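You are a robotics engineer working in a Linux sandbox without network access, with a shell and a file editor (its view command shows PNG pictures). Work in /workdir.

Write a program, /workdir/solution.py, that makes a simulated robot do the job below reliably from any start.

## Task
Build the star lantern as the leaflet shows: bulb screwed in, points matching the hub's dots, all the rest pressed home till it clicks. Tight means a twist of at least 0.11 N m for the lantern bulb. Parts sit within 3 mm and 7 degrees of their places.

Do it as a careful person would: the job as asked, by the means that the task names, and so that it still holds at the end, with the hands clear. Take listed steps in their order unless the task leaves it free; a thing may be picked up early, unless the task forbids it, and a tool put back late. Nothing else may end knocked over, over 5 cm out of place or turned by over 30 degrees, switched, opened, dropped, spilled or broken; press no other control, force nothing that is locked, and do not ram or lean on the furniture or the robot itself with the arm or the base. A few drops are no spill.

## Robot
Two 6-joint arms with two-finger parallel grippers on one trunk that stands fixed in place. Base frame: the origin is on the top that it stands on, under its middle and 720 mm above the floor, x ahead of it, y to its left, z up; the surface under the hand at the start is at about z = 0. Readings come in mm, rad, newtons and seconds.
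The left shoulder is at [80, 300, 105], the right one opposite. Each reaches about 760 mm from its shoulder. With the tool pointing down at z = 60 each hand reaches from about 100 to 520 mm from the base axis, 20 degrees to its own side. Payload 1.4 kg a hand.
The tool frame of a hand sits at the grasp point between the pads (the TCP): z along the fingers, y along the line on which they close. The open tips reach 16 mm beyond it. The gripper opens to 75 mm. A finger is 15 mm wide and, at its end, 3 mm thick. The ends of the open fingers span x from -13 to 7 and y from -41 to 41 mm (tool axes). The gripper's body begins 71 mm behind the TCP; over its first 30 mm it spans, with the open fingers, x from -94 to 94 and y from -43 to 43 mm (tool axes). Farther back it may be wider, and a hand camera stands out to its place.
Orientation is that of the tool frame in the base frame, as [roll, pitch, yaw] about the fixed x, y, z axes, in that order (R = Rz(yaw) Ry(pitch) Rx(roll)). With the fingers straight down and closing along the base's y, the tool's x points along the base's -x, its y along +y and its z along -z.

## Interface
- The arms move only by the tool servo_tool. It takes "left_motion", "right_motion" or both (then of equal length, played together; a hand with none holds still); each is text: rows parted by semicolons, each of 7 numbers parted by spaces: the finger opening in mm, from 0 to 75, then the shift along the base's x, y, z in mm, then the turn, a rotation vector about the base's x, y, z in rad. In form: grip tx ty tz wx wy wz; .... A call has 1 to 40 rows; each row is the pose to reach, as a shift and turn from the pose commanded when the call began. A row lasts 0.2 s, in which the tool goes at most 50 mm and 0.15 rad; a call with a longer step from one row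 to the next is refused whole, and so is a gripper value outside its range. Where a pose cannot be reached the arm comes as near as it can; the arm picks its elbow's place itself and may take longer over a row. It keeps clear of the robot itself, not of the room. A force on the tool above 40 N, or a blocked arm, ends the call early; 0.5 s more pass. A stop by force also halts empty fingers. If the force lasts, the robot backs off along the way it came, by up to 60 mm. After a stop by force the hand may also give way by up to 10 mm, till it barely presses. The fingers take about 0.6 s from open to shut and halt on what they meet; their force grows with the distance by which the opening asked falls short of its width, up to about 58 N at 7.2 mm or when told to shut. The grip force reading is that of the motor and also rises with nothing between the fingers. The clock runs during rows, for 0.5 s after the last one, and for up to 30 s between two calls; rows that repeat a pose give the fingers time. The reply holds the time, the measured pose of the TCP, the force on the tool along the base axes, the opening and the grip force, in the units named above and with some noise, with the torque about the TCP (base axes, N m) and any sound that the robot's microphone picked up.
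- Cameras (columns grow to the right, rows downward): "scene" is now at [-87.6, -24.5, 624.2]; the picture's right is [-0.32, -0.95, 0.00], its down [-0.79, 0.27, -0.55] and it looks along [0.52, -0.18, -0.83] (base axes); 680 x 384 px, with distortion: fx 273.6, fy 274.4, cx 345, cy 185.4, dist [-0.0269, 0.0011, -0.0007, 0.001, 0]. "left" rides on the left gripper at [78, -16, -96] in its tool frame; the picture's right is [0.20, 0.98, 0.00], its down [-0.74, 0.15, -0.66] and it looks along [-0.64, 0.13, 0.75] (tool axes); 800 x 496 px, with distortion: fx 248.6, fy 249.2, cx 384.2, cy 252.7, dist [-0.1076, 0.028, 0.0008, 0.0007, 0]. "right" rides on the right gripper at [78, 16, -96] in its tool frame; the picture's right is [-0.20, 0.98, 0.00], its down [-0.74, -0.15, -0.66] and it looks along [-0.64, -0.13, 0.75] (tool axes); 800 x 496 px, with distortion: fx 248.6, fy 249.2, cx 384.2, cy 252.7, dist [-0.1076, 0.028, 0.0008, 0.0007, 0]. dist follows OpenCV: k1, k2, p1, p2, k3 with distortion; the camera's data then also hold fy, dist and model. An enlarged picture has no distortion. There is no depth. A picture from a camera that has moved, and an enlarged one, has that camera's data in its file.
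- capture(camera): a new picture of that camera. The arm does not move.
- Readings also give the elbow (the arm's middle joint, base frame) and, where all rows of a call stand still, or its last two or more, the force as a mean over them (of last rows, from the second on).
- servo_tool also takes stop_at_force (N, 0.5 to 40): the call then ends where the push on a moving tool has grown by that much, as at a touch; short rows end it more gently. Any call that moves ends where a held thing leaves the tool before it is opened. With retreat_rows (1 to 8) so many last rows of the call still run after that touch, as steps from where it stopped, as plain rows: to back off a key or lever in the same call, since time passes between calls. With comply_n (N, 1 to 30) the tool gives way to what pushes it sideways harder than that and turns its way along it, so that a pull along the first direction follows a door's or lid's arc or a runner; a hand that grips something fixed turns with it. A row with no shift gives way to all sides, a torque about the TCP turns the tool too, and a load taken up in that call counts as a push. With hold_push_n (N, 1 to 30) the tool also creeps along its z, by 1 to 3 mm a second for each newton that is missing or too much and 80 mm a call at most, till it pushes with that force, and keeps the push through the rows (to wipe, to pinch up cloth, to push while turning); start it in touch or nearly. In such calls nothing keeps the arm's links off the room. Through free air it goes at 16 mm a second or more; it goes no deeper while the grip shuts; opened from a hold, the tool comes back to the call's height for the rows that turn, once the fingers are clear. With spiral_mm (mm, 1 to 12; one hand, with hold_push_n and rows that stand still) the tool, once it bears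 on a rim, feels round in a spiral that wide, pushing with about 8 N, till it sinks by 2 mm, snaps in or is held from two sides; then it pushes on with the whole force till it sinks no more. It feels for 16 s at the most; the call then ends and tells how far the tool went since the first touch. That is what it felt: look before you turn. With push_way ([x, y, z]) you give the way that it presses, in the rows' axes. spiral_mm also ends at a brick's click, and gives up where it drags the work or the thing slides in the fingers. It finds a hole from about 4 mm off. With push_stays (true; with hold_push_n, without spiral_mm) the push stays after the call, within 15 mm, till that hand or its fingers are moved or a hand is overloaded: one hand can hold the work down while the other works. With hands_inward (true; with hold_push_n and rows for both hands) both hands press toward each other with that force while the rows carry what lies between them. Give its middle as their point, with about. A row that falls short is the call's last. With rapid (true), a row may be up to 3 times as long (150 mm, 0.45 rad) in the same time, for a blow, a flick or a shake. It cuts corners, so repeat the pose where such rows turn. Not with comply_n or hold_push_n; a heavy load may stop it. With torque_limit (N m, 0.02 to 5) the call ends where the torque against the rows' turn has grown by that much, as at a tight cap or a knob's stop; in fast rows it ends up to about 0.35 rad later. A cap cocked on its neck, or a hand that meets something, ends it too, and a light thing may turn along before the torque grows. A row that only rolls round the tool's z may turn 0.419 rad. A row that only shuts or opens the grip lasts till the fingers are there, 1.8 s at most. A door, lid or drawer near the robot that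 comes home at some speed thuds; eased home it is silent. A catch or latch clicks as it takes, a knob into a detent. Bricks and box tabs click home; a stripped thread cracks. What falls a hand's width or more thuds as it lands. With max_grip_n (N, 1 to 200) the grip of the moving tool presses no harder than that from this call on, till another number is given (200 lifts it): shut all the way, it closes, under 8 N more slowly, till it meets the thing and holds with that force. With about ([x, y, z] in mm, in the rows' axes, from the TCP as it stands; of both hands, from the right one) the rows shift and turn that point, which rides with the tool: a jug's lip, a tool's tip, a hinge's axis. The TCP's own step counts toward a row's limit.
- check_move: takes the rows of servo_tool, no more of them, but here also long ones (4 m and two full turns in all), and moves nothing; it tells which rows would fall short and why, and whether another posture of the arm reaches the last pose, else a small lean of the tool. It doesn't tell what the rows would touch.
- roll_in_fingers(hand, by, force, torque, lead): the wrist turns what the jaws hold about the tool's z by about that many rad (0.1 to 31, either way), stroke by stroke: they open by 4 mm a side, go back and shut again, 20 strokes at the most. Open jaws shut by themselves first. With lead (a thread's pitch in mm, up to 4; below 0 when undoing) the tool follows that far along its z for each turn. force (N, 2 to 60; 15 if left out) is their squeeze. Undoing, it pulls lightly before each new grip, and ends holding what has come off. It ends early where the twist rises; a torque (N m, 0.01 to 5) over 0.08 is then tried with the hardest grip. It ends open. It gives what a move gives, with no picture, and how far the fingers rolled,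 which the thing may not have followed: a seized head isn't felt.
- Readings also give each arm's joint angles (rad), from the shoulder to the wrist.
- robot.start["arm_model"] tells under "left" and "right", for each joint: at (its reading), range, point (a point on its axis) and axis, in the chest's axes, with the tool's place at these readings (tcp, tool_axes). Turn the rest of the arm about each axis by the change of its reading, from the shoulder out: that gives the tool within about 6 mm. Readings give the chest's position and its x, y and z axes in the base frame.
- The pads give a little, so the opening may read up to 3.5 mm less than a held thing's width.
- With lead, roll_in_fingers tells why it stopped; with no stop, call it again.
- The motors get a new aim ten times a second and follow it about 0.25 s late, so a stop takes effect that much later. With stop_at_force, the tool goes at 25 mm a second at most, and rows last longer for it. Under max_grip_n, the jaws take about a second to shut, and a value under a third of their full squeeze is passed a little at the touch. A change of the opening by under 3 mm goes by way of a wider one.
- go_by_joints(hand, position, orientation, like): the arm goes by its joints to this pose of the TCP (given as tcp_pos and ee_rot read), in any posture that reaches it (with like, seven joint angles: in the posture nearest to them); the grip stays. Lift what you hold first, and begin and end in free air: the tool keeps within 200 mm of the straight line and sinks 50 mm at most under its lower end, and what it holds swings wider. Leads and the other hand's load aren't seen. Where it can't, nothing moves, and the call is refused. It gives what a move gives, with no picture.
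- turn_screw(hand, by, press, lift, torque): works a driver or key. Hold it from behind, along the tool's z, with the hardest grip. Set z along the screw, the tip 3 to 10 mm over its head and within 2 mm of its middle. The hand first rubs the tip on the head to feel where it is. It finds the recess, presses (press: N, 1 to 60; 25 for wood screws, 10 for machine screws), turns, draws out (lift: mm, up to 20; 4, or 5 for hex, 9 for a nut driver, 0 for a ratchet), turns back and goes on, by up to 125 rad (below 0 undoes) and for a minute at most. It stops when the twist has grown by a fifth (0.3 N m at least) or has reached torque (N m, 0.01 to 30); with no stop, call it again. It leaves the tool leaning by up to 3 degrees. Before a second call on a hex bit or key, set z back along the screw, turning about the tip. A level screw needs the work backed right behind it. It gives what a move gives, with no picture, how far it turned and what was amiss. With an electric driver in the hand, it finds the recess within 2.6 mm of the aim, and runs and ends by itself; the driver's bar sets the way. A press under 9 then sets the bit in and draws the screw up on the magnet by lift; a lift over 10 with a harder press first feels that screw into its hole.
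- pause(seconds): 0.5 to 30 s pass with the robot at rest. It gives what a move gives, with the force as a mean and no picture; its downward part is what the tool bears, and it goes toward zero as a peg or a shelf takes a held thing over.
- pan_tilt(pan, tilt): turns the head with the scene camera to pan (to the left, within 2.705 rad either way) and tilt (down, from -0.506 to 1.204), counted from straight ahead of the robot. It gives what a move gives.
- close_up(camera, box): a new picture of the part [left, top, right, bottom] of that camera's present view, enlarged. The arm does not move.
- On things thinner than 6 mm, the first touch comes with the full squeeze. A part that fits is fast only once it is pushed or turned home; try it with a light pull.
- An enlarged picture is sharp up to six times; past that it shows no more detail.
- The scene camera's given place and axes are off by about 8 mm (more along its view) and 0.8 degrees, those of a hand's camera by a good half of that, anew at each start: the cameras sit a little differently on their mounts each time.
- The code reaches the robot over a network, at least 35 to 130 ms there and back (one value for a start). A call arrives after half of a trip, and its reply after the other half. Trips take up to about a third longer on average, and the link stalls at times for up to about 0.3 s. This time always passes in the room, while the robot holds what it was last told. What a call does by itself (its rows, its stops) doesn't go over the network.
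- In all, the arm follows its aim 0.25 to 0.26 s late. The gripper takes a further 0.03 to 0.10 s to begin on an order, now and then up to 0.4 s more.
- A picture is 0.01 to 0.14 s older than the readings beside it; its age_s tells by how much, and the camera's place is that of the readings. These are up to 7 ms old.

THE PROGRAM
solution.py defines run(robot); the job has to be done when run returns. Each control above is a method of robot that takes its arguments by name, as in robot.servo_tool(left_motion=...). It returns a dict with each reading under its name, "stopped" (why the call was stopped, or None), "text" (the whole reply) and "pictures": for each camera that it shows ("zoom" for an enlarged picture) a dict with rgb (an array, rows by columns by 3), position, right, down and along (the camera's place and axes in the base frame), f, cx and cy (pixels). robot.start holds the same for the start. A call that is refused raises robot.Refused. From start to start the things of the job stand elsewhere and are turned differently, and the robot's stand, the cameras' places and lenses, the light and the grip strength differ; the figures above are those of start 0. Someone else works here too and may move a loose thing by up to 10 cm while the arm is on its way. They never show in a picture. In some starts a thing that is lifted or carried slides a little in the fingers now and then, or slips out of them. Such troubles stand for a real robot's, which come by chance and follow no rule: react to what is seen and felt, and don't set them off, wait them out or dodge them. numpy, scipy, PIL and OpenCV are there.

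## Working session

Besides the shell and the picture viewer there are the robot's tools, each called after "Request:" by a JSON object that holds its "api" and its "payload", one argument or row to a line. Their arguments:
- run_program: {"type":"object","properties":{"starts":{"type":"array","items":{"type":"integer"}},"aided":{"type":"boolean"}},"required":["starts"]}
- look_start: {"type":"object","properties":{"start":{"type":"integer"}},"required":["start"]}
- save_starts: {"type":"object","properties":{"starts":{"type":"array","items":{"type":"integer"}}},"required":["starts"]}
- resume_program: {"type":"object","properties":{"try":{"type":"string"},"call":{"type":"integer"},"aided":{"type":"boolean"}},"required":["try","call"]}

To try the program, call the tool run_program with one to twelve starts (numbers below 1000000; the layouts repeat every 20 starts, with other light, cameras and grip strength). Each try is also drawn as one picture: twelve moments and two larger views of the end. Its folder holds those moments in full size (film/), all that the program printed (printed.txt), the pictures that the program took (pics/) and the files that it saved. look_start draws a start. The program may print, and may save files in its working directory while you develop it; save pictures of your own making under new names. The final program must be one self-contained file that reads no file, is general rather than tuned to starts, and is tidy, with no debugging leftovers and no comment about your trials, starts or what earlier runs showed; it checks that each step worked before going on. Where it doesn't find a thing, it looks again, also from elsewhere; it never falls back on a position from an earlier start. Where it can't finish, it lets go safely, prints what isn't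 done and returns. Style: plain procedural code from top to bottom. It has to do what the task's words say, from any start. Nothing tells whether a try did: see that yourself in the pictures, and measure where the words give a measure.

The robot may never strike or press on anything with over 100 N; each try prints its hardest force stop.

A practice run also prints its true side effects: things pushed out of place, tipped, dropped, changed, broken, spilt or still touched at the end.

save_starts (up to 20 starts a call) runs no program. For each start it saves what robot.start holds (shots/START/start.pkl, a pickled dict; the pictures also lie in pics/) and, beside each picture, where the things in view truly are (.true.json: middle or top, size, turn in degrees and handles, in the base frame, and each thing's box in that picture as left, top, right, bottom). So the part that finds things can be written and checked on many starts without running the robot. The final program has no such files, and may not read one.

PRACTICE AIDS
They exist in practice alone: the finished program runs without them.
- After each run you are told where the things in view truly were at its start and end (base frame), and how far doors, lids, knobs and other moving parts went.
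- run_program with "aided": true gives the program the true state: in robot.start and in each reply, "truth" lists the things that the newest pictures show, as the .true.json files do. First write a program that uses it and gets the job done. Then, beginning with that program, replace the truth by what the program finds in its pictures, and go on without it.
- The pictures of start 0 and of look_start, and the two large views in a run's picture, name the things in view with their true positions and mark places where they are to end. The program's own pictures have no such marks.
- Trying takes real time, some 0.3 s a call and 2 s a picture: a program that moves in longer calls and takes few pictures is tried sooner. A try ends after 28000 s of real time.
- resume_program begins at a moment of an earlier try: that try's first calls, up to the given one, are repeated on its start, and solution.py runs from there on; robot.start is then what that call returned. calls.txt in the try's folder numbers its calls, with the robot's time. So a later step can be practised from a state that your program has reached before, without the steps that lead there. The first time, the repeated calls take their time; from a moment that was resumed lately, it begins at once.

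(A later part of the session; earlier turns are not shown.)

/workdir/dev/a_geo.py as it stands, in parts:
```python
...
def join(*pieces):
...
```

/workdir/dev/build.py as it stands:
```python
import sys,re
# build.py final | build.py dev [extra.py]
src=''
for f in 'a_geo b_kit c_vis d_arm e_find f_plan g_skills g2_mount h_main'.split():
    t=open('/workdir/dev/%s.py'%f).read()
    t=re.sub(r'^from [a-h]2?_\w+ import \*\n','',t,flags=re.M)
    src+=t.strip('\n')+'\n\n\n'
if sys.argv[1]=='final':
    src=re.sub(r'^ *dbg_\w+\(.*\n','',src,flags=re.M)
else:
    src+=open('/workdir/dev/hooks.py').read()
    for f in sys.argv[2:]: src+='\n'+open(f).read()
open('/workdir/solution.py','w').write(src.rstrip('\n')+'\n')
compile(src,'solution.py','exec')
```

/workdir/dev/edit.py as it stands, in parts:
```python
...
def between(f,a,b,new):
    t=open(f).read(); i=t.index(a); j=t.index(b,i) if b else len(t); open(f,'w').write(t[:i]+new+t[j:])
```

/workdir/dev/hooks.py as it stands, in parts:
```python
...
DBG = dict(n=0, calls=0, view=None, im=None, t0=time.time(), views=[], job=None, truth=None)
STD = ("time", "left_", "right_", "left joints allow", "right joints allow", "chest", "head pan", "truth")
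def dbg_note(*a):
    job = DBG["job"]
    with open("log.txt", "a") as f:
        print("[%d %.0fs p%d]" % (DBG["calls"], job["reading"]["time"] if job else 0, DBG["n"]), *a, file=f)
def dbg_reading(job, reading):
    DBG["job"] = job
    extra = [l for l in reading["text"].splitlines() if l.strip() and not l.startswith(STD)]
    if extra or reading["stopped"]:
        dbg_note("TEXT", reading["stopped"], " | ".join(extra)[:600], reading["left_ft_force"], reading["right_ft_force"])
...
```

```bash
cd /workdir/dev; cat g_skills.py
```

```text
from f_plan import *
# ---------------------------------------------------------------- going places

def held_part(job, hand):
    return next((part for part in job["parts"] if part["state"] == "held" and part["hand"] == hand), None)


def miss(job, hand, T):
    """How far the fingertips are from where T wants them, a turn counting as it would at 40 mm."""
    now = tool(job, hand)
    return norm(apply(now, [0, 0, 12]) - apply(T, [0, 0, 12])) + 40 * norm(turn_of(T @ inv(now)))


def move_to(job, hand, T, grip=None, tolerance=2.0, tries=1, mm=25.0):
    """Goes straight to T, and makes up for what is missing so many times."""
    path = line_to(job, hand, T)
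    if path is None or not glide(job, hand, path, grip, mm):
        return False
    for _ in range(tries):
        if not tolerance < miss(job, hand, T) < 12 or not glide(job, hand, path[-1:]):
            break
    dbg_note("moved, off by", (tool(job, hand)[:3, 3] - T[:3, 3]).round(1), np.degrees(turn_of(tool(job, hand) @ inv(T))).round(1))
    return miss(job, hand, T) < 8


def rise(job, hand, height, grip=None):
    path = line_to(job, hand, raised(job, hand, tool(job, hand), height))
    return path is not None and glide(job, hand, path, grip, 20.0)


def travel(job, hand, goal, grip=None):
    """Takes the hand, with what it holds, by a free way to the goal (joint angles)."""
    part = held_part(job, hand)
    load = apply(part["pose"], MESH[part["kind"]]["points"]) if part else np.zeros((0, 3))
    path = None if goal is None or joint_room(goal) < 0 else route(job, hand, goal, height_map(job, hand), load)
    if path is None or not glide(job, hand, path, grip):
        dbg_note("no way", hand, goal, path is None)
        return False
    return np.abs(joints(job, hand) - goal).max() < 0.06


def park(job, hand):
    goal = job[hand]["parking"]
    return np.abs(joints(job, hand) - goal).max() < 0.08 or travel(job, hand, goal)


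def call_on(job, hand):
    """Gets the other hand out of this one's way."""
    return park(job, HANDS[hand == "left"])


# ---------------------------------------------------------------- calibrating and searching

def star_mesh(job):
    return join(HUB, *(moved(MESH[part["kind"]], part["pose"]) for part in job["parts"] if part["state"] == "mounted"))


def find_hub(job):
    for place in ((330, -130), (330, 130), (330, -330), (330, 330), (200, 0), (480, 0)):
        for pose in find_in(job, scene_view(job, (*place, 0), 640), "hub"):
            view = look(job, "scene", pose[:3, 3], 80)
            fits = [fit_resting(job, view, "hub", pose @ spin("z", 72 * k), ()) for k in range(5)]
            pose, _, known = max(fits, key=lambda fit: fit[1])
            job["cal"][HUB_PLACE] = *pose[:2, 3], math.radians(yaw_of(pose))
            job["hub_found"] = True
            pose, _, known = refit(view, HUB, pose, 15, 1)
            learn_from_hub(job, view, inv(view["pose"]) @ pose, known)
            return True
    return False


def sight_fingers(job, hand):
    """Learns how the hand's camera sits, from where it sees the fingers."""
    mesh, half = finger_mesh(gap(job, hand)), gap(job, hand) / 2
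    view = look(job, hand, apply(tool(job, hand), [[x, y, z] for x, z in ((0, 16), (7, -30)) for y in (-half, half)]), 18)
    to_camera = inv(view["pose"]) @ tool(job, hand)
    guesses = [frame(np.array(offset)) @ to_camera for offset in [(0, 0, 0)] + [(x, y, 0) for x in (-4, 4) for y in (-4, 4)]]
    stiff = spread(8, 0.8)
    seen, quality, known = max((fit_pose(view, mesh, T, stiff, (30, 16, 8, 4), prior=to_camera) for T in guesses), key=lambda fit: fit[1])
    dbg_fit(view, mesh, seen, (), quality)
    if quality > 0.3:
        learn(job, view, lambda cal: inv(camera_pose(view, cal)) @ true_tool(hand, view["joints"], cal), seen, known, False)
    dbg_note("fingers", hand, "%.2f" % quality, job["cal"][SEAT[hand]][:3].round(1), np.degrees(job["cal"][SEAT[hand]][3:]).round(2))
    return quality > 0.3


def sight_hub(job, hand):
    """Learns the arm's errors from where its camera sees the hub."""
    H = hub_pose(job["cal"])
    view = look(job, hand, H[:3, 3], 95)
    covers = finger_cover(job, view) if view else []
    for _, pose in match(view, "hub", [H], 50, covers, level=False) if view else ():
        pose, quality, known = refit(view, HUB, pose, 10, 4, covers, (24, 14, 7, 4))
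        dbg_note("hub", hand, "%.2f" % quality, (pose[:3, 3] - H[:3, 3]).round(1), np.degrees(turn_of(pose @ inv(H))).round(1))
        if quality > 0.45:
            learn_from_hub(job, view, inv(view["pose"]) @ pose, known)
            return True
    return False


def viewpoint(job, hand, place, bearing, lean, back):
    """Joint angles from which the hand's camera sees a place from behind the fingers. bearing counts from the way in
    which the place lies from the shoulder; the hand stays back by so much, or by more if it can't reach."""
    heights = height_map(job, hand)
    way = place[:2] - shoulder(hand)[:2]
    heading = math.degrees(math.atan2(way[1], way[0]))
    for short in range(0, 300, 20):
        T = (shift(place[0], place[1], 115) @ spin("z", heading) @ shift(-short) @ spin("y", -lean) @ spin("z", bearing) @
             shift(-back) @ DOWN)
        q = true_joints(hand, T, job["cal"])
        points = apply(T, gripper_points(hand, 75, 75, 25))
        if joint_room(q) > 0.08 and clearance(heights, points) > 15 and off_upper_arm(hand, q, points) > 40:
            return q
    return None


def calibrate(job, hand):
    call_on(job, hand)
    sights = 0
    for k, (bearing, lean, back) in enumerate(((0, 20, 40), (60, 10, 20), (-60, 10, 20), (0, 0, 150), (-25, 30, 0), (25, 5, 80))):
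        if sights < 4 and travel(job, hand, viewpoint(job, hand, hub_pose(job["cal"])[:3, 3], bearing, lean, back), 30 if k % 2 else 70):
            if k < 2 or not job[hand]["seen"]:
                job[hand]["seen"] |= sight_fingers(job, hand)
            sights += sight_hub(job, hand)
    return sights >= 2 and job[hand]["seen"]


def search(job, kinds):
    """Looks over the table, with the head and then with the hands, till no part of these kinds is missing."""
    def done():
        return not any(missing(job, kind) > 0 for kind in kinds)

    H = hub_pose(job["cal"])
    for hand in HANDS:
        park(job, hand)
    for x, y in ((90, -170), (90, 230), (-170, -170), (-170, 230), (0, -430), (0, 470), (-250, -450), (280, 330)):
        if not done():
            take_stock(job, scene_view(job, apply(H, [x, y, 0]), 620))
    for back, bearing in ((130, 0), (40, 45), (40, -45)):
        for x, y in ((0, -350), (-100, -500), (120, -480), (-280, -480), (-200, -250), (110, -170), (0, 400), (-200, 350), (200, 300), (-200, 0)):
            place = apply(H, [x, y, 0])
            hand = min(HANDS, key=lambda arm: norm(place - shoulder(arm)))
            if not done() and call_on(job, hand) and travel(job, hand, viewpoint(job, hand, place, bearing, 10, back)):
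                take_stock(job, look(job, hand, place, 170))
    return done()


# ---------------------------------------------------------------- taking a part and putting it down

SQUEEZE = 30
UP = np.array([0.0, 0.0, 1.0])


def forget(job, part):
    job["parts"] = [other for other in job["parts"] if other is not part]
    return False


def sight_loose(job, hand, part):
    """Finds a loose part anew with a hand's camera. One that is not near its place any more is forgotten."""
    kind, old = part["kind"], part["pose"]
    place = middle_of(kind, old)
    view = look(job, hand, place, RADIUS[kind] + 22)
    sure, pose = recognise(job, view, kind, place, 20, part) if view else (0, None)
    if sure < 0.5:
        view = look(job, hand, place, RADIUS[kind] + 130)
        pose = next(find_in(job, view, kind, part), None) if view else None
    if pose is None:
        job["mirages"].append((kind, place))
        return forget(job, part)
    if kind in ROUND and angle(old[:3, 2], pose[:3, 2]) < 20:
        pose[:3, :3] = frame(turn=turn_between(old[:3, 2], pose[:3, 2]))[:3, :3] @ old[:3, :3]
    part["pose"] = pose
    return True


def take(job, part, grasp):
    """Grips a loose part and lifts it. Gives False if it isn't in the hand; what was seen of it is then noted."""
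    hand, kind = grasp["hand"], part["kind"]
    above = raised(job, hand, grasp["goal"], 55)
    if not (call_on(job, hand) and travel(job, hand, true_joints(hand, above, job["cal"]), grasp["opening"])):
        job["failures"].append((hand, grasp["goal"]))
        return False
    if not sight_loose(job, hand, part):
        return False
    (cost,), (goal,) = reach_costs(job, hand, np.array([part["pose"] @ grasp["tool"]]), np.array([grasp["width"]]))
    more, opening = room_cost(job, hand, goal, grasp["width"], height_map(job, hand, part)) if cost < math.inf else (0, None)
    change = norm(turn_of(goal @ inv(grasp["goal"])))
    dbg_note("seen from above", kind, (goal - grasp["goal"])[:3, 3].round(1), np.degrees(turn_of(goal @ inv(grasp["goal"]))).round(1), cost, more)
    if cost + more > grasp["cost"] + 5 or change > 0.35 or norm((goal - grasp["goal"])[:3, 3]) > 25:
        job["failures"].append((hand, grasp["goal"]))
        return False
    hold = inv(part["pose"]) @ goal
    top = apply(part["pose"], MESH[kind]["points"])[:, 2].max()
    for height in (np.clip(top + 4 - apply(goal, [0, 0, 16])[2], 12, 24), 0, 0, 0):
        if not move_to(job, hand, shift(z=height) @ part["pose"] @ hold, opening, tries=2):
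            break
        view = look(job, hand, middle_of(kind, part["pose"]), RADIUS[kind] + 8)
        pose, quality, _ = fit_resting(job, view, kind, part["pose"], finger_cover(job, view), (20, 10, 5), 3.0) if view else (None, 0, 0)
        if quality < 0.3:
            break
        part["pose"] = pose
        off = apply(inv(tool(job, hand)) @ shift(z=height) @ pose @ hold, grasp["centre"]) - grasp["centre"]
        dbg_note("approach", round(height), "quality %.2f" % quality, "off", off.round(1))
        if height == 0 and (np.abs(off) < [2.2, 3.0, 1.5]).all():
            return grip(job, hand, part, grasp)
    else:
        return grip(job, hand, part, grasp)
    job["failures"].append((hand, grasp["goal"]))
    rise(job, hand, 45)
    return False


def grip(job, hand, part, grasp):
    kind, origin = part["kind"], tool(job, hand)
    seen = inv(origin) @ part["pose"]
    opening = job[hand]["grip"]
    set_grip(job, hand, 0, max_grip_n=SQUEEZE)
    dbg_note("gripped", kind, gap(job, hand), job["reading"][hand + "_grasp_force"])
    if not -3.5 < gap(job, hand) - grasp["width"] < 1.5:
        set_grip(job, hand, opening)
        job["failures"].append((hand, grasp["goal"]))
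        rise(job, hand, 45)
        return False
    centre = apply(grasp["hold"], grasp["centre"])
    at = apply(seen, centre)
    if kind in ROUND:
        turn = turn_between(seen[:3, 2], seen[:3, 2] * [1, 0, 1])
    else:
        turn = turn_between(seen[:3, :3] @ grasp["hold"][:3, 1], [0, 1, 0])
    part.update(state="held", hand=hand, pose=shift(y=-at[1]) @ turned(seen, turn, at), centre=centre, width=gap(job, hand),
                origin=origin, opening=opening)
    rise(job, hand, 45)
    return check_hold(job, part, first=True)


def still_held(job, part):
    """Whether the fingers still have the part; if not, they open and it is forgotten."""
    if gap(job, part["hand"]) > part["width"] - 3.5:
        return True
    dbg_note("LOST", part["kind"], gap(job, part["hand"]))
    set_grip(job, part["hand"], part["opening"])
    return forget(job, part)


def sight_held(job, view, part, covers=(), first=False):
    """Finds how the part sits in the fingers. After the first time it is taken to stay so, unless it has plainly slid."""
    kind, T = part["kind"], tool(job, part["hand"])
    old = T @ part["pose"]
    at = apply(old, part["centre"])
    covers = finger_cover(job, view) + list(covers)

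    def fit(guess, mm, degrees, reaches):
        return refit(view, MESH[kind], guess, mm, degrees, covers, reaches, T, part["centre"])[:2]

    pose, quality = fit(old, (2, 0.6, 1.5), (1.2, 4, 1.2), (20, 10, 5)) if first else fit(old, 0.15, 0.2, (4,))
    ray = unit(at - view["pose"][:3, 3])
    pose = shift(*-0.5 * ray * (ray @ (apply(pose, part["centre"]) - at))) @ pose if first else old
    if first and kind in ("tassel", "loop") or quality < (0.45 if first else 0.8 * part["quality"]):
        guesses = [turned(old, T[:3, 1] * a, at) for a in np.radians([0, -8, 8, -16, 16, -28, 28])]
        least = quality + (0.03 if first else 0.1)
        for _, guess in match(view, kind, guesses, 15, covers, level=False)[:4]:
            slid, better = fit(guess, (5, 1, 4), (1.2, 6, 1.2), (24, 12, 6, 4))
            if better > least:
                pose, quality, least = slid, better, better
    change = inv(T) @ pose @ inv(part["pose"])
    dbg_note("held", kind, "%.2f" % quality, (apply(change, apply(inv(T), at)) - apply(inv(T), at)).round(1), np.degrees(turn_of(change)).round(1))
    part.update(pose=inv(T) @ pose, quality=quality if first else part["quality"])


def check_hold(job, part, first=False):
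    if not still_held(job, part):
        return False
    sight_held(job, look(job, part["hand"], apply(pose_of(job, part), MESH[part["kind"]]["points"]), 10), part, first=first)
    return True


def carry(job, part, T, height):
    """Takes the held part to where the tool is so high above T."""
    hand = part["hand"]
    arrived = travel(job, hand, true_joints(hand, raised(job, hand, T, height), job["cal"]))
    if not arrived and still_held(job, part):
        arrived = travel(job, hand, true_joints(hand, raised(job, hand, T, height), job["cal"]))
    return still_held(job, part) and arrived


def let_go(job, part, opening):
    hand = part["hand"]
    bear_on(job, hand, [(tool(job, hand), 0 * UP, 3)], UP)
    part.update(state="loose", pose=pose_of(job, part))
    set_grip(job, hand, opening)
    rise(job, hand, 45)


def set_down(job, part, T, opening):
    """Lowers the held part from above the tool's pose T till it bears on the ground, and lets go."""
    hand = part["hand"]
    move_to(job, hand, shift(z=5) @ T)
    bear_on(job, hand, [(T, 0 * UP, 3), (shift(z=-2) @ T, -1.2 * UP, 5)], apply(part["pose"], part["centre"]))
    let_go(job, part, opening)


def put_down(job, part, put, goal):
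    """Sets the held part down so that it rests at the goal."""
    if carry(job, part, goal @ inv(part["pose"]), 40) and check_hold(job, part):
        T = goal @ inv(part["pose"])
        set_down(job, part, T if joint_room(true_joints(part["hand"], T, job["cal"])) > 0.02 else put["goal"], put["opening"])


def put_back(job, part):
    """Sets the held part down where it was taken; failing that, right under the hand."""
    if carry(job, part, part["origin"], 40):
        set_down(job, part, part["origin"], part["opening"])
    elif any(other is part for other in job["parts"]):
        points = apply(pose_of(job, part), MESH[part["kind"]]["points"])
        set_down(job, part, shift(z=-max(0.0, clearance(height_map(job, part["hand"]), points))) @ tool(job, part["hand"]), part["opening"])
```

```bash
cd /workdir/dev; cat g2_mount.py h_main.py; cat edit.py ov.py lv.py
```

```text
from g_skills import *
# ---------------------------------------------------------------- mounting a part

# For each kind: how far above its seat it first meets the star, the radius of its joint (below 0 where the part has the
# hole), the tilt with which it is felt in, and the bearings along which it may slide.
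ANY_WAY = (0, 135, 270, 45, 180, 315, 90, 225)
JOINT = {"bulb": (7.8, 5, 10, ANY_WAY), "battery": (9.7, 6, 12, ANY_WAY), "ring": (7.3, -32, 4, ANY_WAY),
         "dome": (17, -36, 4, ANY_WAY), "tassel": (5.5, -3.6, 12, (45, -45)), "loop": (5.5, -3.6, 12, (45, -135, -45, 135)),
         **{kind: (7.5, -3, 7, (0,)) for kind in ("red point", "yellow point", "green point")}}


def joint_of(kind):
    """The point of a part that has to meet its seat."""
    return np.array([-9.4, 0, 5.3] if "point" in kind else [0, 0, 0], float)


def sight_star(job, view, star, about, covers):
    """The star's pose as a hand's camera sees it near a guess; None if it doesn't."""
    mesh = star_mesh(job)
    pose, quality, _ = refit(view, mesh, star, (3, 3, 2), 0.6, covers, (24, 12, 6, 4), about=about)
    for a in np.arange(6) * math.pi / 3 if quality < 0.4 else ():
        other, better, _ = refit(view, mesh, shift(7 * math.cos(a), 7 * math.sin(a)) @ star, (4, 4, 2), (0.6, 0.6, 2), covers, (24, 12, 6, 4), about=about)
        pose, quality = (other, better) if better > quality + 0.05 else (pose, quality)
    dbg_note("star", "%.2f" % quality, (apply(pose, about) - apply(star, about)).round(1), np.degrees(turn_of(pose @ inv(star))).round(1))
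    return pose if quality > 0.25 else None


def sight_seat(job, part, star, seat, span=28):
    """Sees the held part and the star in one picture. Gives the star's pose, or None."""
    kind, hand = part["kind"], part["hand"]
    about = apply(seat, joint_of(kind))
    around = apply(star, about) + [[x, y, 0] for x in (-span, span) for y in (-span, span)]
    view = look(job, hand, np.vstack([apply(pose_of(job, part), MESH[kind]["points"]), around]), 5)
    sight_held(job, view, part, [(star_mesh(job), star)])
    covers = finger_cover(job, view) + [(MESH[kind], pose_of(job, part))]
    star = sight_star(job, view, star, about, covers)
    if star is not None and kind in ("tassel", "loop"):
        point = carrier(job, seat)
        pose, quality, _ = refit(view, MESH[point["kind"]], star @ point["pose"], (0.3, 0.3, 0.15), (0.2, 0.2, 2), covers, (24, 12, 6, 4),
                                 about=joint_of(point["kind"]))
        dbg_note("carrier", "%.2f" % quality, np.degrees(turn_of(inv(point["seat"]) @ inv(star) @ pose)).round(1))
        point["pose"] = inv(star) @ pose if quality > 0.3 else point["pose"]
    return star


def carrier(job, seat):
    """The point on whose tip a seat lies."""
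    return min((part for part in job["parts"] if part["state"] == "mounted" and "point" in part["kind"]),
               key=lambda part: norm(apply(part["seat"], [64, 0, 16]) - seat[:3, 3]))


def true_seat(job, kind, star, seat):
    """A seat in the base frame. Those on the points' tips move with the points' play."""
    if kind in ("tassel", "loop"):
        point = carrier(job, seat)
        return star @ point["pose"] @ inv(point["seat"]) @ seat
    return star @ seat


def off_seat(kind, pose, base):
    """How far a part is from its seat: the shift of its joint, and the turn in degrees."""
    turn = turn_between(base[:3, 2], pose[:3, 2]) if kind in ROUND else turn_of(pose @ inv(base))
    return apply(pose, joint_of(kind)) - apply(base, joint_of(kind)), np.degrees(turn)


def tilted(part, base, way, along, height, tilt):
    """The tool's pose that holds the part over its entry, shifted along a way and tilted about the edge that is to catch."""
    entry, radius = JOINT[part["kind"]][:2]
    pivot = apply(base, joint_of(part["kind"])) + radius * way
    turn = np.cross(UP, way) * math.radians(tilt) * np.sign(radius)
    return shift(*(way * along + UP * (entry + height))) @ turned(base, turn, pivot) @ inv(part["pose"])


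def ways_in(job, part, base):
    """The ways along which the part can be felt in, each with its tilt; the best first."""
    hand = part["hand"]
    _, _, full, bearings = JOINT[part["kind"]]
    heights = height_map(job, hand)
    points = gripper_points(hand, round(part["width"]), round(part["width"]), 1)
    for share in (1, 0.6, 0.3, 0):
        ways = []
        for bearing in bearings:
            way = (base @ spin("z", bearing))[:3, 0]
            poses = [tilted(part, base, way, 0, height, share * full) for height in (-2, 9)]
            room = min(joint_room(true_joints(hand, T, job["cal"])) for T in poses)
            if room > 0.03 and (share == 0 or clearance(heights, apply(poses[0], points)) > 0):
                ways.append((room < 0.15, way, share * full))
        if ways:
            return [(way, tilt) for _, way, tilt in sorted(ways, key=lambda way: way[0])]
    return []


def feel_in(job, part, star, seat, way, tilt):
    """Lowers the tilted part beside its entry, slides it along till the edges meet, rights it and lets it sink.
    Gives the star's pose, or None."""
    kind, hand = part["kind"], part["hand"]
    entry, radius = JOINT[kind][:2]
    dip = abs(radius) * math.sin(math.radians(tilt))
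    start = 4.0 if "point" in kind else -1.8 if abs(radius) < 5 else -2.5

    def pose(along, height, share=1.0):
        return tilted(part, true_seat(job, kind, star, seat), way, along, height, share * tilt)

    def bear(*steps):
        bear_on(job, hand, steps, apply(part["pose"], joint_of(kind)))
        return sight_seat(job, part, star, seat) if still_held(job, part) else None

    move_to(job, hand, pose(start, 9), tries=0)
    star = sight_seat(job, part, star, seat) if still_held(job, part) else None
    if star is None:
        return None
    move_to(job, hand, pose(start, 3), tolerance=1.0, mm=5.0)
    star = bear((pose(start, -dip - 1), -0.5 * UP, 3), (pose(start, -dip - 1.5), -UP, 2))
    if star is None:
        return None
    dbg_state_of(job, part, star, seat, "touch", way, tilt)
    steps = []
    if "point" in kind:
        steps = [(pose(-1.3, 0), -1.3 * way - 0.3 * UP, 7), (pose(-1.3, -1), -0.5 * way - UP, 2)]
    return bear(*steps, (pose(0, -2 * dip - 0.5), 1.5 * way - UP, 6), (pose(0, -2 * dip - 0.5, 0.5), 1.5 * way - UP, 4),
                (pose(0, -3, 0), way - UP, 4), (pose(0, -4, 0), -2 * UP, 4))


def press_home(job, part, star, seat, clicks):
    """Presses the part down, harder and harder, till it clicks; a point only till it lies on the board."""
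    kind, hand = part["kind"], part["hand"]
    T = true_seat(job, kind, star, seat) @ inv(part["pose"])
    for force in (4,) if "point" in kind else (3, 7, 12, 18, 26):
        if job["clicks"] == clicks:
            bear_on(job, hand, [(T, -force * UP, 3), (T, -force * UP, 1)], apply(part["pose"], joint_of(kind)))
            dbg_state_of(job, part, star, seat, "press %d clicks %d" % (force, job["clicks"] - clicks))
    if job["clicks"] > clicks:
        bear_on(job, hand, [(T, -6 * UP, 3)], apply(part["pose"], joint_of(kind)))


def holds_fast(job, part):
    """Tries the part with a light pull."""
    hand = part["hand"]
    bear_on(job, hand, [(tool(job, hand), 0 * UP, 3)], UP)
    T = tool(job, hand)
    bear_on(job, hand, [(shift(z=3) @ T, 3 * UP, 5)], apply(part["pose"], joint_of(part["kind"])))
    dbg_note("pull", (tool(job, hand) - T)[:3, 3].round(1))
    return tool(job, hand)[2, 3] - T[2, 3] < 3.5


def sight_mounted(job, hand, part, star, seat):
    """Looks at a part that has been let go on its seat. Gives how far it is off that seat, or None if it isn't seen."""
    kind = part["kind"]
    base = true_seat(job, kind, star, seat)
    view = look(job, hand, apply(base, MIDDLE[kind]), RADIUS[kind] + 35)
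    covers = finger_cover(job, view) if view else []
    star = sight_star(job, view, star, apply(seat, joint_of(kind)), covers + [(MESH[kind], base)]) if view else None
    if star is None:
        return None
    base = true_seat(job, kind, star, seat)
    fits = [refit(view, MESH[kind], guess, (1.5, 1.5, 1.5), 3, covers + [(star_mesh(job), star)], (20, 10, 5), about=joint_of(kind))
            for guess in (base, shift(z=JOINT[kind][0]) @ base)]
    pose, quality, _ = max(fits, key=lambda fit: fit[1])
    dbg_note("RESULT", kind, "%.2f %.2f" % (fits[0][1], fits[1][1]), *(v.round(1) for v in off_seat(kind, pose, base)))
    part["pose"] = pose
    return off_seat(kind, pose, base) if quality > 0.25 else None


def screw_in(job, hand, star):
    """Turns the bulb, which stands in its socket, clockwise stroke by stroke till it is tight."""
    def pose(yaw):
        return star @ shift(z=30) @ spin("z", yaw) @ DOWN @ shift(-1, 0, -11)

    def turn(first, last, **options):
        yaws = np.linspace(first, last, 1 + math.ceil((first - last) / 2.3))[1:]
        return bear_on(job, hand, [(pose(yaw), -0.5 * UP, 1) for yaw in yaws], UP, **options)

    def yaw_now():
        return middle + wrap(yaw_of(inv(star) @ tool(job, hand) @ inv(DOWN)) - middle)

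    way = star[:2, 3] - shoulder(hand)[:2]
    middle = math.degrees(math.atan2(way[1], way[0])) - yaw_of(star)
    yaws = [yaw for yaw in middle + np.arange(-95, 96, 5) if joint_room(true_joints(hand, pose(yaw), job["cal"])) > 0.08]
    if len(yaws) < 10 or not travel(job, hand, true_joints(hand, raised(job, hand, pose(yaws[-1]), 40), job["cal"]), 34):
        return False
    view = look(job, hand, star[:3, 3], 70)
    star = sight_star(job, view, star, np.zeros(3), finger_cover(job, view) + [(MESH["bulb"], star @ shift(z=14))])
    if star is None or not move_to(job, hand, pose(yaws[-1])):
        return False
    turned_by, tight = 0.0, False
    while turned_by < 1300 and not tight:
        set_grip(job, hand, 0, max_grip_n=12)
        dbg_note("stroke", round(turned_by), gap(job, hand), tbulb())
        if abs(gap(job, hand) - 17.5) > 2.5:
            break
        for _ in range(12):
            first = yaw_now()
            if tight or first < yaws[0] + 5:
                break
            free = turn(first, max(yaws[0], first - 88), torque_limit=0.3)
            turned_by += max(1.0, first - yaw_now())
            dbg_note("turned", round(turned_by), free, job["reading"][hand + "_moment"], tbulb())
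            if not free or job["reading"][hand + "_moment"][2] > 0.25:
                first = yaw_now()
                bear_on(job, hand, [(pose(first - 4), -0.5 * UP, 3), (pose(first - 4), -0.5 * UP, 2)], UP)
                tight = job["reading"][hand + "_moment"][2] > 0.3 and first - yaw_now() < 2.8
                dbg_note("twist", tight, first - yaw_now(), job["reading"][hand + "_moment"], tbulb())
        bear_on(job, hand, [(tool(job, hand), 0 * UP, 2)], UP)
        set_grip(job, hand, 34)
        if not tight:
            glide(job, hand, [true_joints(hand, pose(yaw), job["cal"]) for yaw in yaws if yaw > yaw_now()] or [joints(job, hand)])
    set_grip(job, hand, 34)
    rise(job, hand, 45)
    return tight


def mount(job, part, put, seat):
    """Brings the held part to its seat and makes it fast there. If that fails it may still be in the hand."""
    hand, kind = part["hand"], part["kind"]
    star, clicks = hub_pose(job["cal"]), job["clicks"]
    if not carry(job, part, star @ seat @ inv(part["pose"]), JOINT[kind][0] + 30):
        job["failures"].append((hand, put["goal"]))
        return False
    star = sight_seat(job, part, star, seat, 60)
    ways = ways_in(job, part, star @ seat) if star is not None else []
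    dbg_checkpoint(job, "hover " + kind)
    for way, tilt in (ways * 4)[:4]:
        star = feel_in(job, part, star, seat, way, tilt)
        if star is None:
            break
        dbg_state_of(job, part, star, seat, "felt in")
        off, _ = off_seat(kind, pose_of(job, part), true_seat(job, kind, star, seat))
        if job["clicks"] > clicks or (off[2] < JOINT[kind][0] - 1.6 and norm(off[:2]) < 3):
            if kind != "bulb":
                press_home(job, part, star, seat, clicks)
            if kind == "bulb" or "point" in kind or job["clicks"] > clicks or holds_fast(job, part):
                let_go(job, part, put["opening"])
                off = sight_mounted(job, hand, part, star, seat)
                if kind == "bulb":
                    return screw_in(job, hand, star)
                return job["clicks"] > clicks or (off is not None and norm(off[0]) < 4 and norm(off[1]) < 5)
        rise(job, hand, 12)
    job["failures"].append((hand, put["goal"]))
    rise(job, hand, 30)
    return False
from g2_mount import *
# ---------------------------------------------------------------- the job

def loose_parts(job, kind=None):
    return [part for part in job["parts"] if part["state"] == "loose" and kind in (None, part["kind"])]


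def look_closer(job, part):
    """Has the nearer hand look at a part for which there seems to be no way."""
    place = middle_of(part["kind"], part["pose"])
    hand = min(HANDS, key=lambda arm: norm(place - shoulder(arm)))
    part["looks"] = part.get("looks", 0) + 1
    if call_on(job, hand) and travel(job, hand, viewpoint(job, hand, place, 35 * (-1) ** part["looks"], 10, 30)):
        sight_loose(job, hand, part)


def next_move(job, kind, seat):
    """The plan for what has to be moved next: a part that is in the way, else one of the kind for the seat."""
    own = loose_parts(job, kind)
    hindering = [part for part in loose_parts(job) if in_the_way(job, part, kind, seat)]
    if len(hindering) == 1 and hindering[0]["kind"] == kind:
        own, hindering = hindering, []
    for part in hindering:
        way = plan(job, part, dict(STEPS)[part["kind"]], aside=True)
        if way:
            return way
    return min(filter(None, (plan(job, part, seat) for part in own)), key=lambda way: way["cost"], default=None)


def fit_step(job, kind, seat):
    """Does one step of the leaflet."""
    for _ in range(14):
        if not loose_parts(job, kind) and not search(job, [kind]) and not loose_parts(job, kind):
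            return False
        way = next_move(job, kind, seat)
        if way is None:
            dbg_note("NO PLAN", kind, [(middle_of(kind, part["pose"]).round(), part["pose"][2, :3].round(2)) for part in loose_parts(job, kind)])
            if min(part.get("looks", 0) for part in loose_parts(job, kind)) > 1:
                return False
            for part in loose_parts(job, kind):
                look_closer(job, part)
            continue
        part, pick, put = way["part"], way["pick"], way["put"]
        dbg_note("PLAN", part["kind"], pick["hand"], pick["key"], pick["lean"], "%.1f" % way["cost"], way["mounts"], put["part"][:3, 3].round(), put["part"][2, :3].round(1))
        if not take(job, part, pick):
            continue
        symmetry = put["hold"] @ inv(pick["hold"])
        if not way["mounts"]:
            put_down(job, part, put, put["part"] @ symmetry)
        elif mount(job, part, put, seat @ symmetry):
            part.update(state="mounted", pose=seat, seat=seat)
            return True
        if held_part(job, pick["hand"]):
            put_back(job, part)
    return False


def begin(robot):
    start = robot.start
    job = dict(robot=robot, reading=start, clicks=0, cal=np.zeros(41), doubts=first_doubts(), hub_found=False, parts=[],
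               failures=[], mirages=[], scene_pose=given_pose(start["pictures"]["scene"]))
    for hand in HANDS:
        job[hand] = dict(grip=min(75.0, gap(job, hand)), lead=np.zeros(6), seen=False,
                         mount=inv(read_pose(start, hand)) @ given_pose(start["pictures"][hand]))
    return job


def prepare(job):
    if not find_hub(job):
        return "the hub was not found"
    parking = {hand: choose_parking(job, hand) for hand in HANDS}
    for hand in HANDS:
        travel(job, hand, parking[hand])
    for hand in HANDS:
        job[hand]["parking"] = parking[hand]
    for hand in HANDS:
        if not calibrate(job, hand):
            return "the %s hand's camera did not find the hub" % hand
    search(job, KEY_COLOUR)
    return None


def run(robot):
    job = begin(robot)
    trouble = prepare(job)
    for kind, seat in STEPS if trouble is None else ():
        if not fit_step(job, kind, seat):
            trouble = "the %s and what follows it are not in place" % kind
            break
    for hand in HANDS if job["hub_found"] else ():
        park(job, hand)
    print("Not done: " + trouble if trouble else "The lantern is built.")
def sub(f,a,b):
    t=open(f).read(); assert t.count(a)==1,(f,a,t.count(a)); open(f,'w').write(t.replace(a,b))
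def between(f,a,b,new):
    t=open(f).read(); i=t.index(a); j=t.index(b,i) if b else len(t); open(f,'w').write(t[:i]+new+t[j:])
import sys,glob,cv2,numpy as np
# ov.py run n n n-n ...  -> pics/a.png
run=glob.glob('/workdir/runs/*'+sys.argv[1])[-1] if '/' not in sys.argv[1] else sys.argv[1]
ns=[]
for a in sys.argv[2:]:
    if '-' in a: x,y=map(int,a.split('-')); ns+=range(x,y+1)
    else: ns.append(int(a))
ims=[]
for n in ns:
    i=cv2.imread('%s/ov/%03d.jpg'%(run,n))
    if i is None: continue
    i=cv2.resize(i,None,fx=min(800/i.shape[1],499/i.shape[0]),fy=min(800/i.shape[1],499/i.shape[0])); i=cv2.copyMakeBorder(i,0,500-i.shape[0],0,800-i.shape[1],0); cv2.putText(i,str(n),(4,28),0,1,(0,255,255),2); ims.append(i)
cols=1 if len(ims)==1 else 2 if len(ims)<=4 else 3 if len(ims)<=9 else 4
while len(ims)%cols: ims.append(ims[0]*0)
m=np.vstack([np.hstack(ims[i:i+cols]) for i in range(0,len(ims),cols)]); s=min(1,1500/m.shape[1])
cv2.imwrite('/workdir/pics/a.png',cv2.resize(m,None,fx=s,fy=s,interpolation=cv2.INTER_AREA))
import pickle,glob,builtins
for n in 'dbg_fit dbg_reading dbg_view dbg_state_of dbg_checkpoint'.split(): setattr(builtins,n,lambda *a:None)
builtins.dbg_note=lambda *a:print('   ',*a)
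from h_main import *
from dbg import draw,sheet
np.set_printoptions(suppress=True,linewidth=200,precision=2)
def views(run):
    d=glob.glob('/workdir/runs/*'+run)[-1]; V=pickle.load(open(d+'/views.pkl','rb')); F=sorted(glob.glob(d+'/pics/*zoom*.png'),key=lambda f:int(f.split('/')[-1].split('_')[0]))
    for v,f in zip(V,F): v['file']=f
    if len(F)!=len(V): print('pics',len(F),'views',len(V))
    return {v['n']:v for v in V}
def load(v):
    rgb=cv2.imread(v['file'])[...,::-1].copy()
    return pickle.loads(v['state']),dict(v,**make_view(dict(rgb=rgb,f=v['f'],cx=v['centre'][0],cy=v['centre'][1])))
```

```bash
cd /workdir/dev; python3 - <<'E'
from edit import *
between('hooks.py','def dbg_reading','def dbg_flush','''def dbg_reading(job, reading):
    DBG["job"] = job
    if "left_ft_force" not in reading:
        if "heard" in reading["text"]: dbg_note("TEXT(zoom)", reading["text"][:400])
        return
    extra = [l for l in reading["text"].splitlines() if l.strip() and not l.startswith(STD)]
    if extra or reading.get("stopped"):
        dbg_note("TEXT", reading.get("stopped"), " | ".join(extra)[:400], reading["left_ft_force"], reading["right_ft_force"])
''')
E
python3 build.py dev; ls /workdir/runs | tail -12; cat /workdir/runs/014_*0/log.txt | head -20
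```

```text
013_start15
013_start18
013_start4
013_start9
014_start0
014_start1
014_start16
014_start19
014_start2
014_start4
014_start6
014_start7
[2 1s p0] Traceback (most recent call last):
  File "solution.py", line 1955, in run
    (dev_run if "dev_run" in globals() else _run)(robot)
    ~~~~~~~~~~~~~~~~~~~~~~~~~~~~~~~~~~~~~~~~~~~~~^^^^^^^
  File "solution.py", line 1866, in run
    trouble = prepare(job)
  File "solution.py", line 1942, in prepare
    r = _prepare(job); dbg_stock(job); return r
  File "solution.py", line 1850, in prepare
    if not find_hub(job):
           ~~~~~~~~^^^^^
  File "solution.py", line 1283, in find_hub
    for pose in find_in(job, scene_view(job, (*place, 0), 640), "hub"):
                             ~~~~~~~~~~^^^^^^^^^^^^^^^^^^^^^^^
  File "solution.py", line 743, in scene_view
    return enlarge(job, "scene", [lens["cx"], lens["cy"]] - half, [lens["cx"], lens["cy"]] + half)
  File "solution.py", line 715, in enlarge
    picture = listen(job, job["robot"].close_up(camera=camera, box=box))["pictures"]["zoom"]
              ~~~~~~^^^^^^^^^^^^^^^^^^^^^^^^^^^^^^^^^^^^^^^^^^^^^^^^^^^^
  File "solution.py", line 608, in listen
```

Request:
{"api": "run_program", "payload": {
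  "starts": [1],
  "aided": true
}}

```text
start 1: the program ran to its end; ended at 1387 s after 1481 calls; force stops 0; side effects: none; picture: runs/015_start1/film.png
truly, at the start (base frame, mm): red star point middle [177.0, -148.0, 13.0], turned 89.0 degrees; yellow star point middle [481.0, 27.0, 22.0], turned 26.0 degrees; yellow star point middle [322.0, 155.0, 22.0], turned -70.0 degrees; green star point middle [521.0, 226.0, 13.0], turned -170.0 degrees; green star point middle [346.0, -55.0, 22.0], turned 111.0 degrees; lantern bulb middle [174.0, -371.0, 17.0], turned 81.0 degrees; short battery middle [534.0, -451.0, 24.0], turned 40.0 degrees; short battery middle [510.0, -484.0, 24.0], turned -13.0 degrees; locking ring middle [438.0, -350.0, 19.0], turned -49.0 degrees; lantern dome middle [452.0, -595.0, 37.0], turned -121.0 degrees; tassel middle [197.0, -233.0, 9.0], turned -148.0 degrees; tassel middle [265.0, -234.0, 18.0], turned -15.0 degrees; hanging loop middle [276.0, -530.0, 30.0], turned -90.0 degrees; lantern hub middle [377.0, -200.0, 19.0], turned -90.0 degrees; black project board middle [385.0, -200.0, 15.0], turned -90.0 degrees
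truly, at the end (base frame, mm): red star point middle [462.0, -200.0, 22.0], turned -89.0 degrees; yellow star point middle [408.0, -275.0, 22.0], turned -162.0 degrees; yellow star point middle [407.0, -125.0, 22.0], turned -18.0 degrees; green star point middle [319.0, -247.0, 22.0], turned 125.0 degrees; green star point middle [318.0, -155.0, 22.0], turned 55.0 degrees; locking ring middle [383.0, -201.0, 32.0], turned 0.0 degrees; lantern dome middle [383.0, -201.0, 55.0], turned -76.0 degrees; tassel middle [267.0, -285.0, 22.0], turned 127.0 degrees; tassel middle [266.0, -118.0, 22.0], turned 53.0 degrees; hanging loop middle [288.0, -542.0, 20.0], turned -57.0 degrees; lantern hub middle [377.0, -201.0, 19.0], turned -90.0 degrees; black project board middle [385.0, -200.0, 15.0], turned -90.0 degrees
FAILED bulb
FAILED loop
The lantern is built.
```

```bash
cd /workdir/runs/015_start1; grep -E "STOCK|MISSING|PLAN|STEP|RESULT|LOST|no way|END|TEXT|Trace" log.txt | cut -c1-220 | head -120
```

```text
[92 78s p68] STOCK dome [ 466. -592.   36.] [0.06 0.16 0.99]
[92 78s p68] STOCK ring [ 445. -346.   19.] [ 0.   -0.01  1.  ]
[92 78s p68] STOCK battery [ 521. -479.   24.] [ 0.01 -0.02  1.  ]
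[92 78s p68] STOCK battery [ 544. -445.   24.] [ 0.01 -0.02  1.  ]
[92 78s p68] STOCK green point [350. -50.  22.] [0.   0.01 1.  ]
[92 78s p68] STOCK green point [512. 231.  21.] [ 0.01 -0.    1.  ]
[92 78s p68] STOCK yellow point [321. 159.  23.] [-0.03 -0.02  1.  ]
[92 78s p68] STOCK yellow point [483.  35.  23.] [-0.01  0.01  1.  ]
[92 78s p68] STOCK tassel [ 201. -230.   10.] [0.07 0.92 0.4 ]
[92 78s p68] STOCK tassel [ 269. -230.   19.] [ 0.08 -0.99  0.15]
[92 78s p68] STOCK red point [ 181. -142.   14.] [0.02 0.01 1.  ]
[92 78s p68] STOCK loop [ 292. -525.   31.] [-0.   -0.02  1.  ]
[92 78s p68] STOCK bulb [ 699. -690.   12.] [-1.   -0.    0.07]
[92 78s p68] MISSING []
[92 78s p68] NO PLAN bulb [(array([ 699., -690.,   12.]), array([-1.  , -0.  ,  0.07]))]
[149 113s p113] NO PLAN bulb [(array([ 700., -690.,    9.]), array([-1.  ,  0.04, -0.02]))]
[207 149s p159] NO PLAN bulb [(array([ 705., -693.,   10.]), array([-1.  , -0.05, -0.02]))]
[265 185s p205] NO PLAN bulb [(array([ 697., -689.,   12.]), array([-1.  , -0.02,  0.08]))]
[323 221s p251] NO PLAN bulb [(array([ 703., -692.,   10.]), array([-1.  ,  0.02, -0.  ]))]
[380 257s p296] NO PLAN bulb [(array([ 701., -691.,   12.]), array([-1.  ,  0.01,  0.06]))]
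[437 292s p341] NO PLAN bulb [(array([ 703., -692.,   10.]), array([-1.  , -0.05, -0.03]))]
[494 327s p386] NO PLAN bulb [(array([ 705., -692.,   10.]), array([-1.  ,  0.04,  0.  ]))]
[552 362s p432] NO PLAN bulb [(array([ 696., -689.,   12.]), array([-1.  , -0.01,  0.08]))]
[607 398s p475] NO PLAN bulb [(array([ 703., -692.,   10.]), array([-1.,  0., -0.]))]
[665 433s p521] NO PLAN bulb [(array([ 702., -691.,   10.]), array([-1.  , -0.06, -0.03]))]
[722 472s p566] NO PLAN bulb [(array([ 704., -691.,   10.]), array([-1.  , -0.03, -0.03]))]
[779 510s p611] NO PLAN bulb [(array([ 704., -691.,   10.]), array([-1.  ,  0.05, -0.  ]))]
[837 547s p657] NO PLAN bulb [(array([ 701., -691.,   10.]), array([-1.  ,  0.03, -0.  ]))]
[844 550s p663] STEP bulb False 472s
[844 550s p663] PLAN battery right (12, 0, -15) 0 2.3 True [ 389. -211.   14.] [0. 0. 1.]
[868 579s p671] TEXT None heard: snap [0.1, -1.4, 0.2] [0.4, 0.0, 9.3]
[873 586s p672] RESULT battery 0.59 0.17 [0.5 0.7 0.4] [ 2.5 -1.1  0. ]
[873 586s p672] STEP battery True 36s
[873 586s p672] PLAN battery right (12, 0, 15) 0 3.8 True [ 389. -174.   14.] [0. 0. 1.]
[897 622s p680] TEXT None heard: snap [-0.8, 0.6, -0.2] [-1.2, 0.4, 9.4]
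[902 629s p681] RESULT battery 0.54 0.30 [-0.3 -1.1 -2.2] [-1.3 -0.3 -0. ]
[902 629s p681] STEP battery True 42s
[902 629s p681] PLAN red point right (54, 180, 0) 0 9.2 False [175. -14.  -0.] [0. 0. 1.]
[906 633s p684] PLAN red point right (54, 0, 0) 0 2.4 True [ 440. -192.    9.] [0. 0. 1.]
[932 672s p693] RESULT red point 0.77 0.73 [ 0.2  0.4 -0.2] [ 0.1 -0.1  1.3]
[932 672s p693] STEP red point True 43s
[932 672s p693] PLAN yellow point right (54, 0, -24) 0 7.2 True [ 404. -144.    9.] [0. 0. 1.]
[960 706s p703] RESULT yellow point 0.50 0.22 [-0.3  0.7 -0.3] [ 0.8 -0.3 -1. ]
[960 706s p703] STEP yellow point True 34s
[960 706s p703] PLAN ring right (71.2, 0, 0) 0 8.0 False [150.   0.  -1.] [0. 0. 1.]
[977 726s p708] PLAN yellow point right (54, 180, 0) -12 8.0 True [ 406. -241.    9.] [0. 0. 1.]
[978 730s p708] PLAN yellow point right (54, 0, -12) -12 12.8 True [ 406. -241.    9.] [0. 0. 1.]
[987 743s p710] PLAN yellow point right (54, 180, 0) -12 12.4 True [ 406. -241.    9.] [0. 0. 1.]
[1042 815s p727] RESULT yellow point 0.41 0.43 [-0.2 -1.1  1.5] [-1.5  0.7  0.7]
[1042 815s p727] STEP yellow point True 109s
[1042 815s p727] PLAN green point right (54, 180, -12) 0 3.1 True [ 347. -164.    9.] [0. 0. 1.]
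[1079 863s p739] RESULT green point 0.76 0.75 [-0.5 -0.9 -0.9] [0.9 0.4 1.8]
[1079 863s p739] STEP green point True 48s
[1079 863s p739] PLAN green point left (54, 180, 0) 0 11.3 False [315. -14.   9.] [0. 0. 1.]
[1092 879s p743] no way left [nan nan nan nan nan nan] True
[1092 879s p743] no way left [nan nan nan nan nan nan] True
[1099 890s p743] PLAN green point left (54, 180, 24) 0 13.9 False [304.  25.   9.] [0. 0. 1.]
[1101 891s p744] PLAN green point left (54, 0, 0) 0 12.5 False [315.  14.   9.] [0. 0. 1.]
[1103 899s p744] PLAN green point left (54, 180, 0) 0 17.0 False [315. -14.   9.] [0. 0. 1.]
[1126 930s p750] PLAN green point right (54, 180, -12) 0 3.1 True [ 349. -223.    9.] [0. 0. 1.]
[1151 964s p759] RESULT green point 0.72 0.70 [-0.3  0.8 -0.7] [-0.   0.7  0.1]
[1151 964s p759] STEP green point True 101s
[1151 964s p759] PLAN ring right (71.2, 0, 0) 0 0.0 True [ 389. -193.   22.] [0. 0. 1.]
[1172 988s p767] TEXT None heard: snap [1.4, 0.2, 1.1] [3.5, 1.7, 2.0]
[1177 995s p768] RESULT ring 0.57 0.36 [0.2 0.1 0.1] [ 0.1  0.1 -0. ]
[1177 995s p768] STEP ring True 31s
[1177 995s p768] PLAN dome right (17.4, 0, -30) 0 3.4 True [ 389. -193.   25.] [0. 0. 1.]
[1199 1022s p776] TEXT None heard: snap [0.8, 0.0, 0.0] [4.1, 2.3, 5.0]
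[1204 1029s p777] RESULT dome 0.68 0.19 [-0.6  0.7  1.2] [-0.4 -0.5 -0. ]
[1204 1029s p777] STEP dome True 34s
[1204 1029s p777] PLAN tassel right (13.7, 270, 45) 0 20.2 False [290.  29.  20.] [0.1 0.  1. ]
[1205 1029s p777] TEXT None right hand out of reach, approached as far as the arm can: row 10 (row 10: the arm would meet the robot's body; short by 13.0 mm and 0.0 rad) [1.1, 0.1, -0.3] [2.1, 0.4, 2.8]
[1205 1037s p777] PLAN tassel right (9.2, 180, 0) 0 23.2 False [267. 137.  17.] [ 0.1 -0.9  0.3]
[1207 1049s p778] PLAN tassel right (13.7, 270, 45) 0 24.3 False [290.  29.  20.] [0.1 0.  1. ]
[1210 1061s p779] TEXT None right hand out of reach, approached as far as the arm can: row 1 (row 1: the arm would meet the robot's body; short by 14.0 mm and 0.07 rad) [0.0, -0.3, 0.3] [2.8, -2.6, 2.3]
[1211 1064s p779] PLAN tassel right (9.2, 0, 0) -12 25.3 False [261. 123.  17.] [ 0.1 -0.9  0.3]
[1228 1094s p784] PLAN tassel left (13.7, 90, -27) 0 10.2 True [ 295. -127.   25.] [0. 0. 1.]
[1248 1127s p791] TEXT None heard: snap [2.1, -3.1, 2.4] [1.8, -2.1, 0.8]
[1254 1138s p793] RESULT tassel 0.80 0.78 [0.3 0.1 0.7] [-1.2 -0.6 -1.3]
[1254 1138s p793] STEP tassel True 109s
[1254 1138s p793] PLAN tassel right (9.2, 0, 168) 12 27.0 False [302.  27.  17.] [0.1 0.9 0.3]
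[1274 1171s p798] PLAN tassel right (13.7, 180, -12) -24 10.1 True [ 298. -262.   25.] [0. 0. 1.]
[1284 1182s p801] PLAN tassel right (13.7, 180, -24) -12 17.3 True [ 298. -262.   25.] [0. 0. 1.]
[1286 1188s p802] PLAN tassel right (13.7, 180, -12) 0 1.6 True [ 298. -262.   25.] [0. 0. 1.]
[1316 1219s p812] TEXT None heard: snap [0.9, 0.4, 0.6] [0.2, 0.0, 2.3]
[1322 1229s p814] RESULT tassel 0.60 0.59 [-0.2  0.   0.9] [-0.5  0.3  1.4]
[1322 1229s p814] STEP tassel True 92s
[1322 1229s p814] PLAN loop right (13.7, 0, -15) 0 2.0 True [ 504. -190.   25.] [0. 0. 1.]
[1344 1256s p820] PLAN loop right (13.7, 270, 0) 0 6.3 True [ 504. -190.   25.] [0. 0. 1.]
[1353 1265s p824] PLAN loop right (13.7, 0, -15) 0 7.3 True [ 504. -190.   25.] [0. 0. 1.]
[1414 1308s p871] no way right None True
[1422 1316s p876] no way left None True
[1425 1323s p877] no way right None True
[1453 1355s p894] no way right None True
[1481 1387s p911] no way right None True
[1481 1387s p911] STEP loop False 158s
[1481 1387s p911] END real 2563
```

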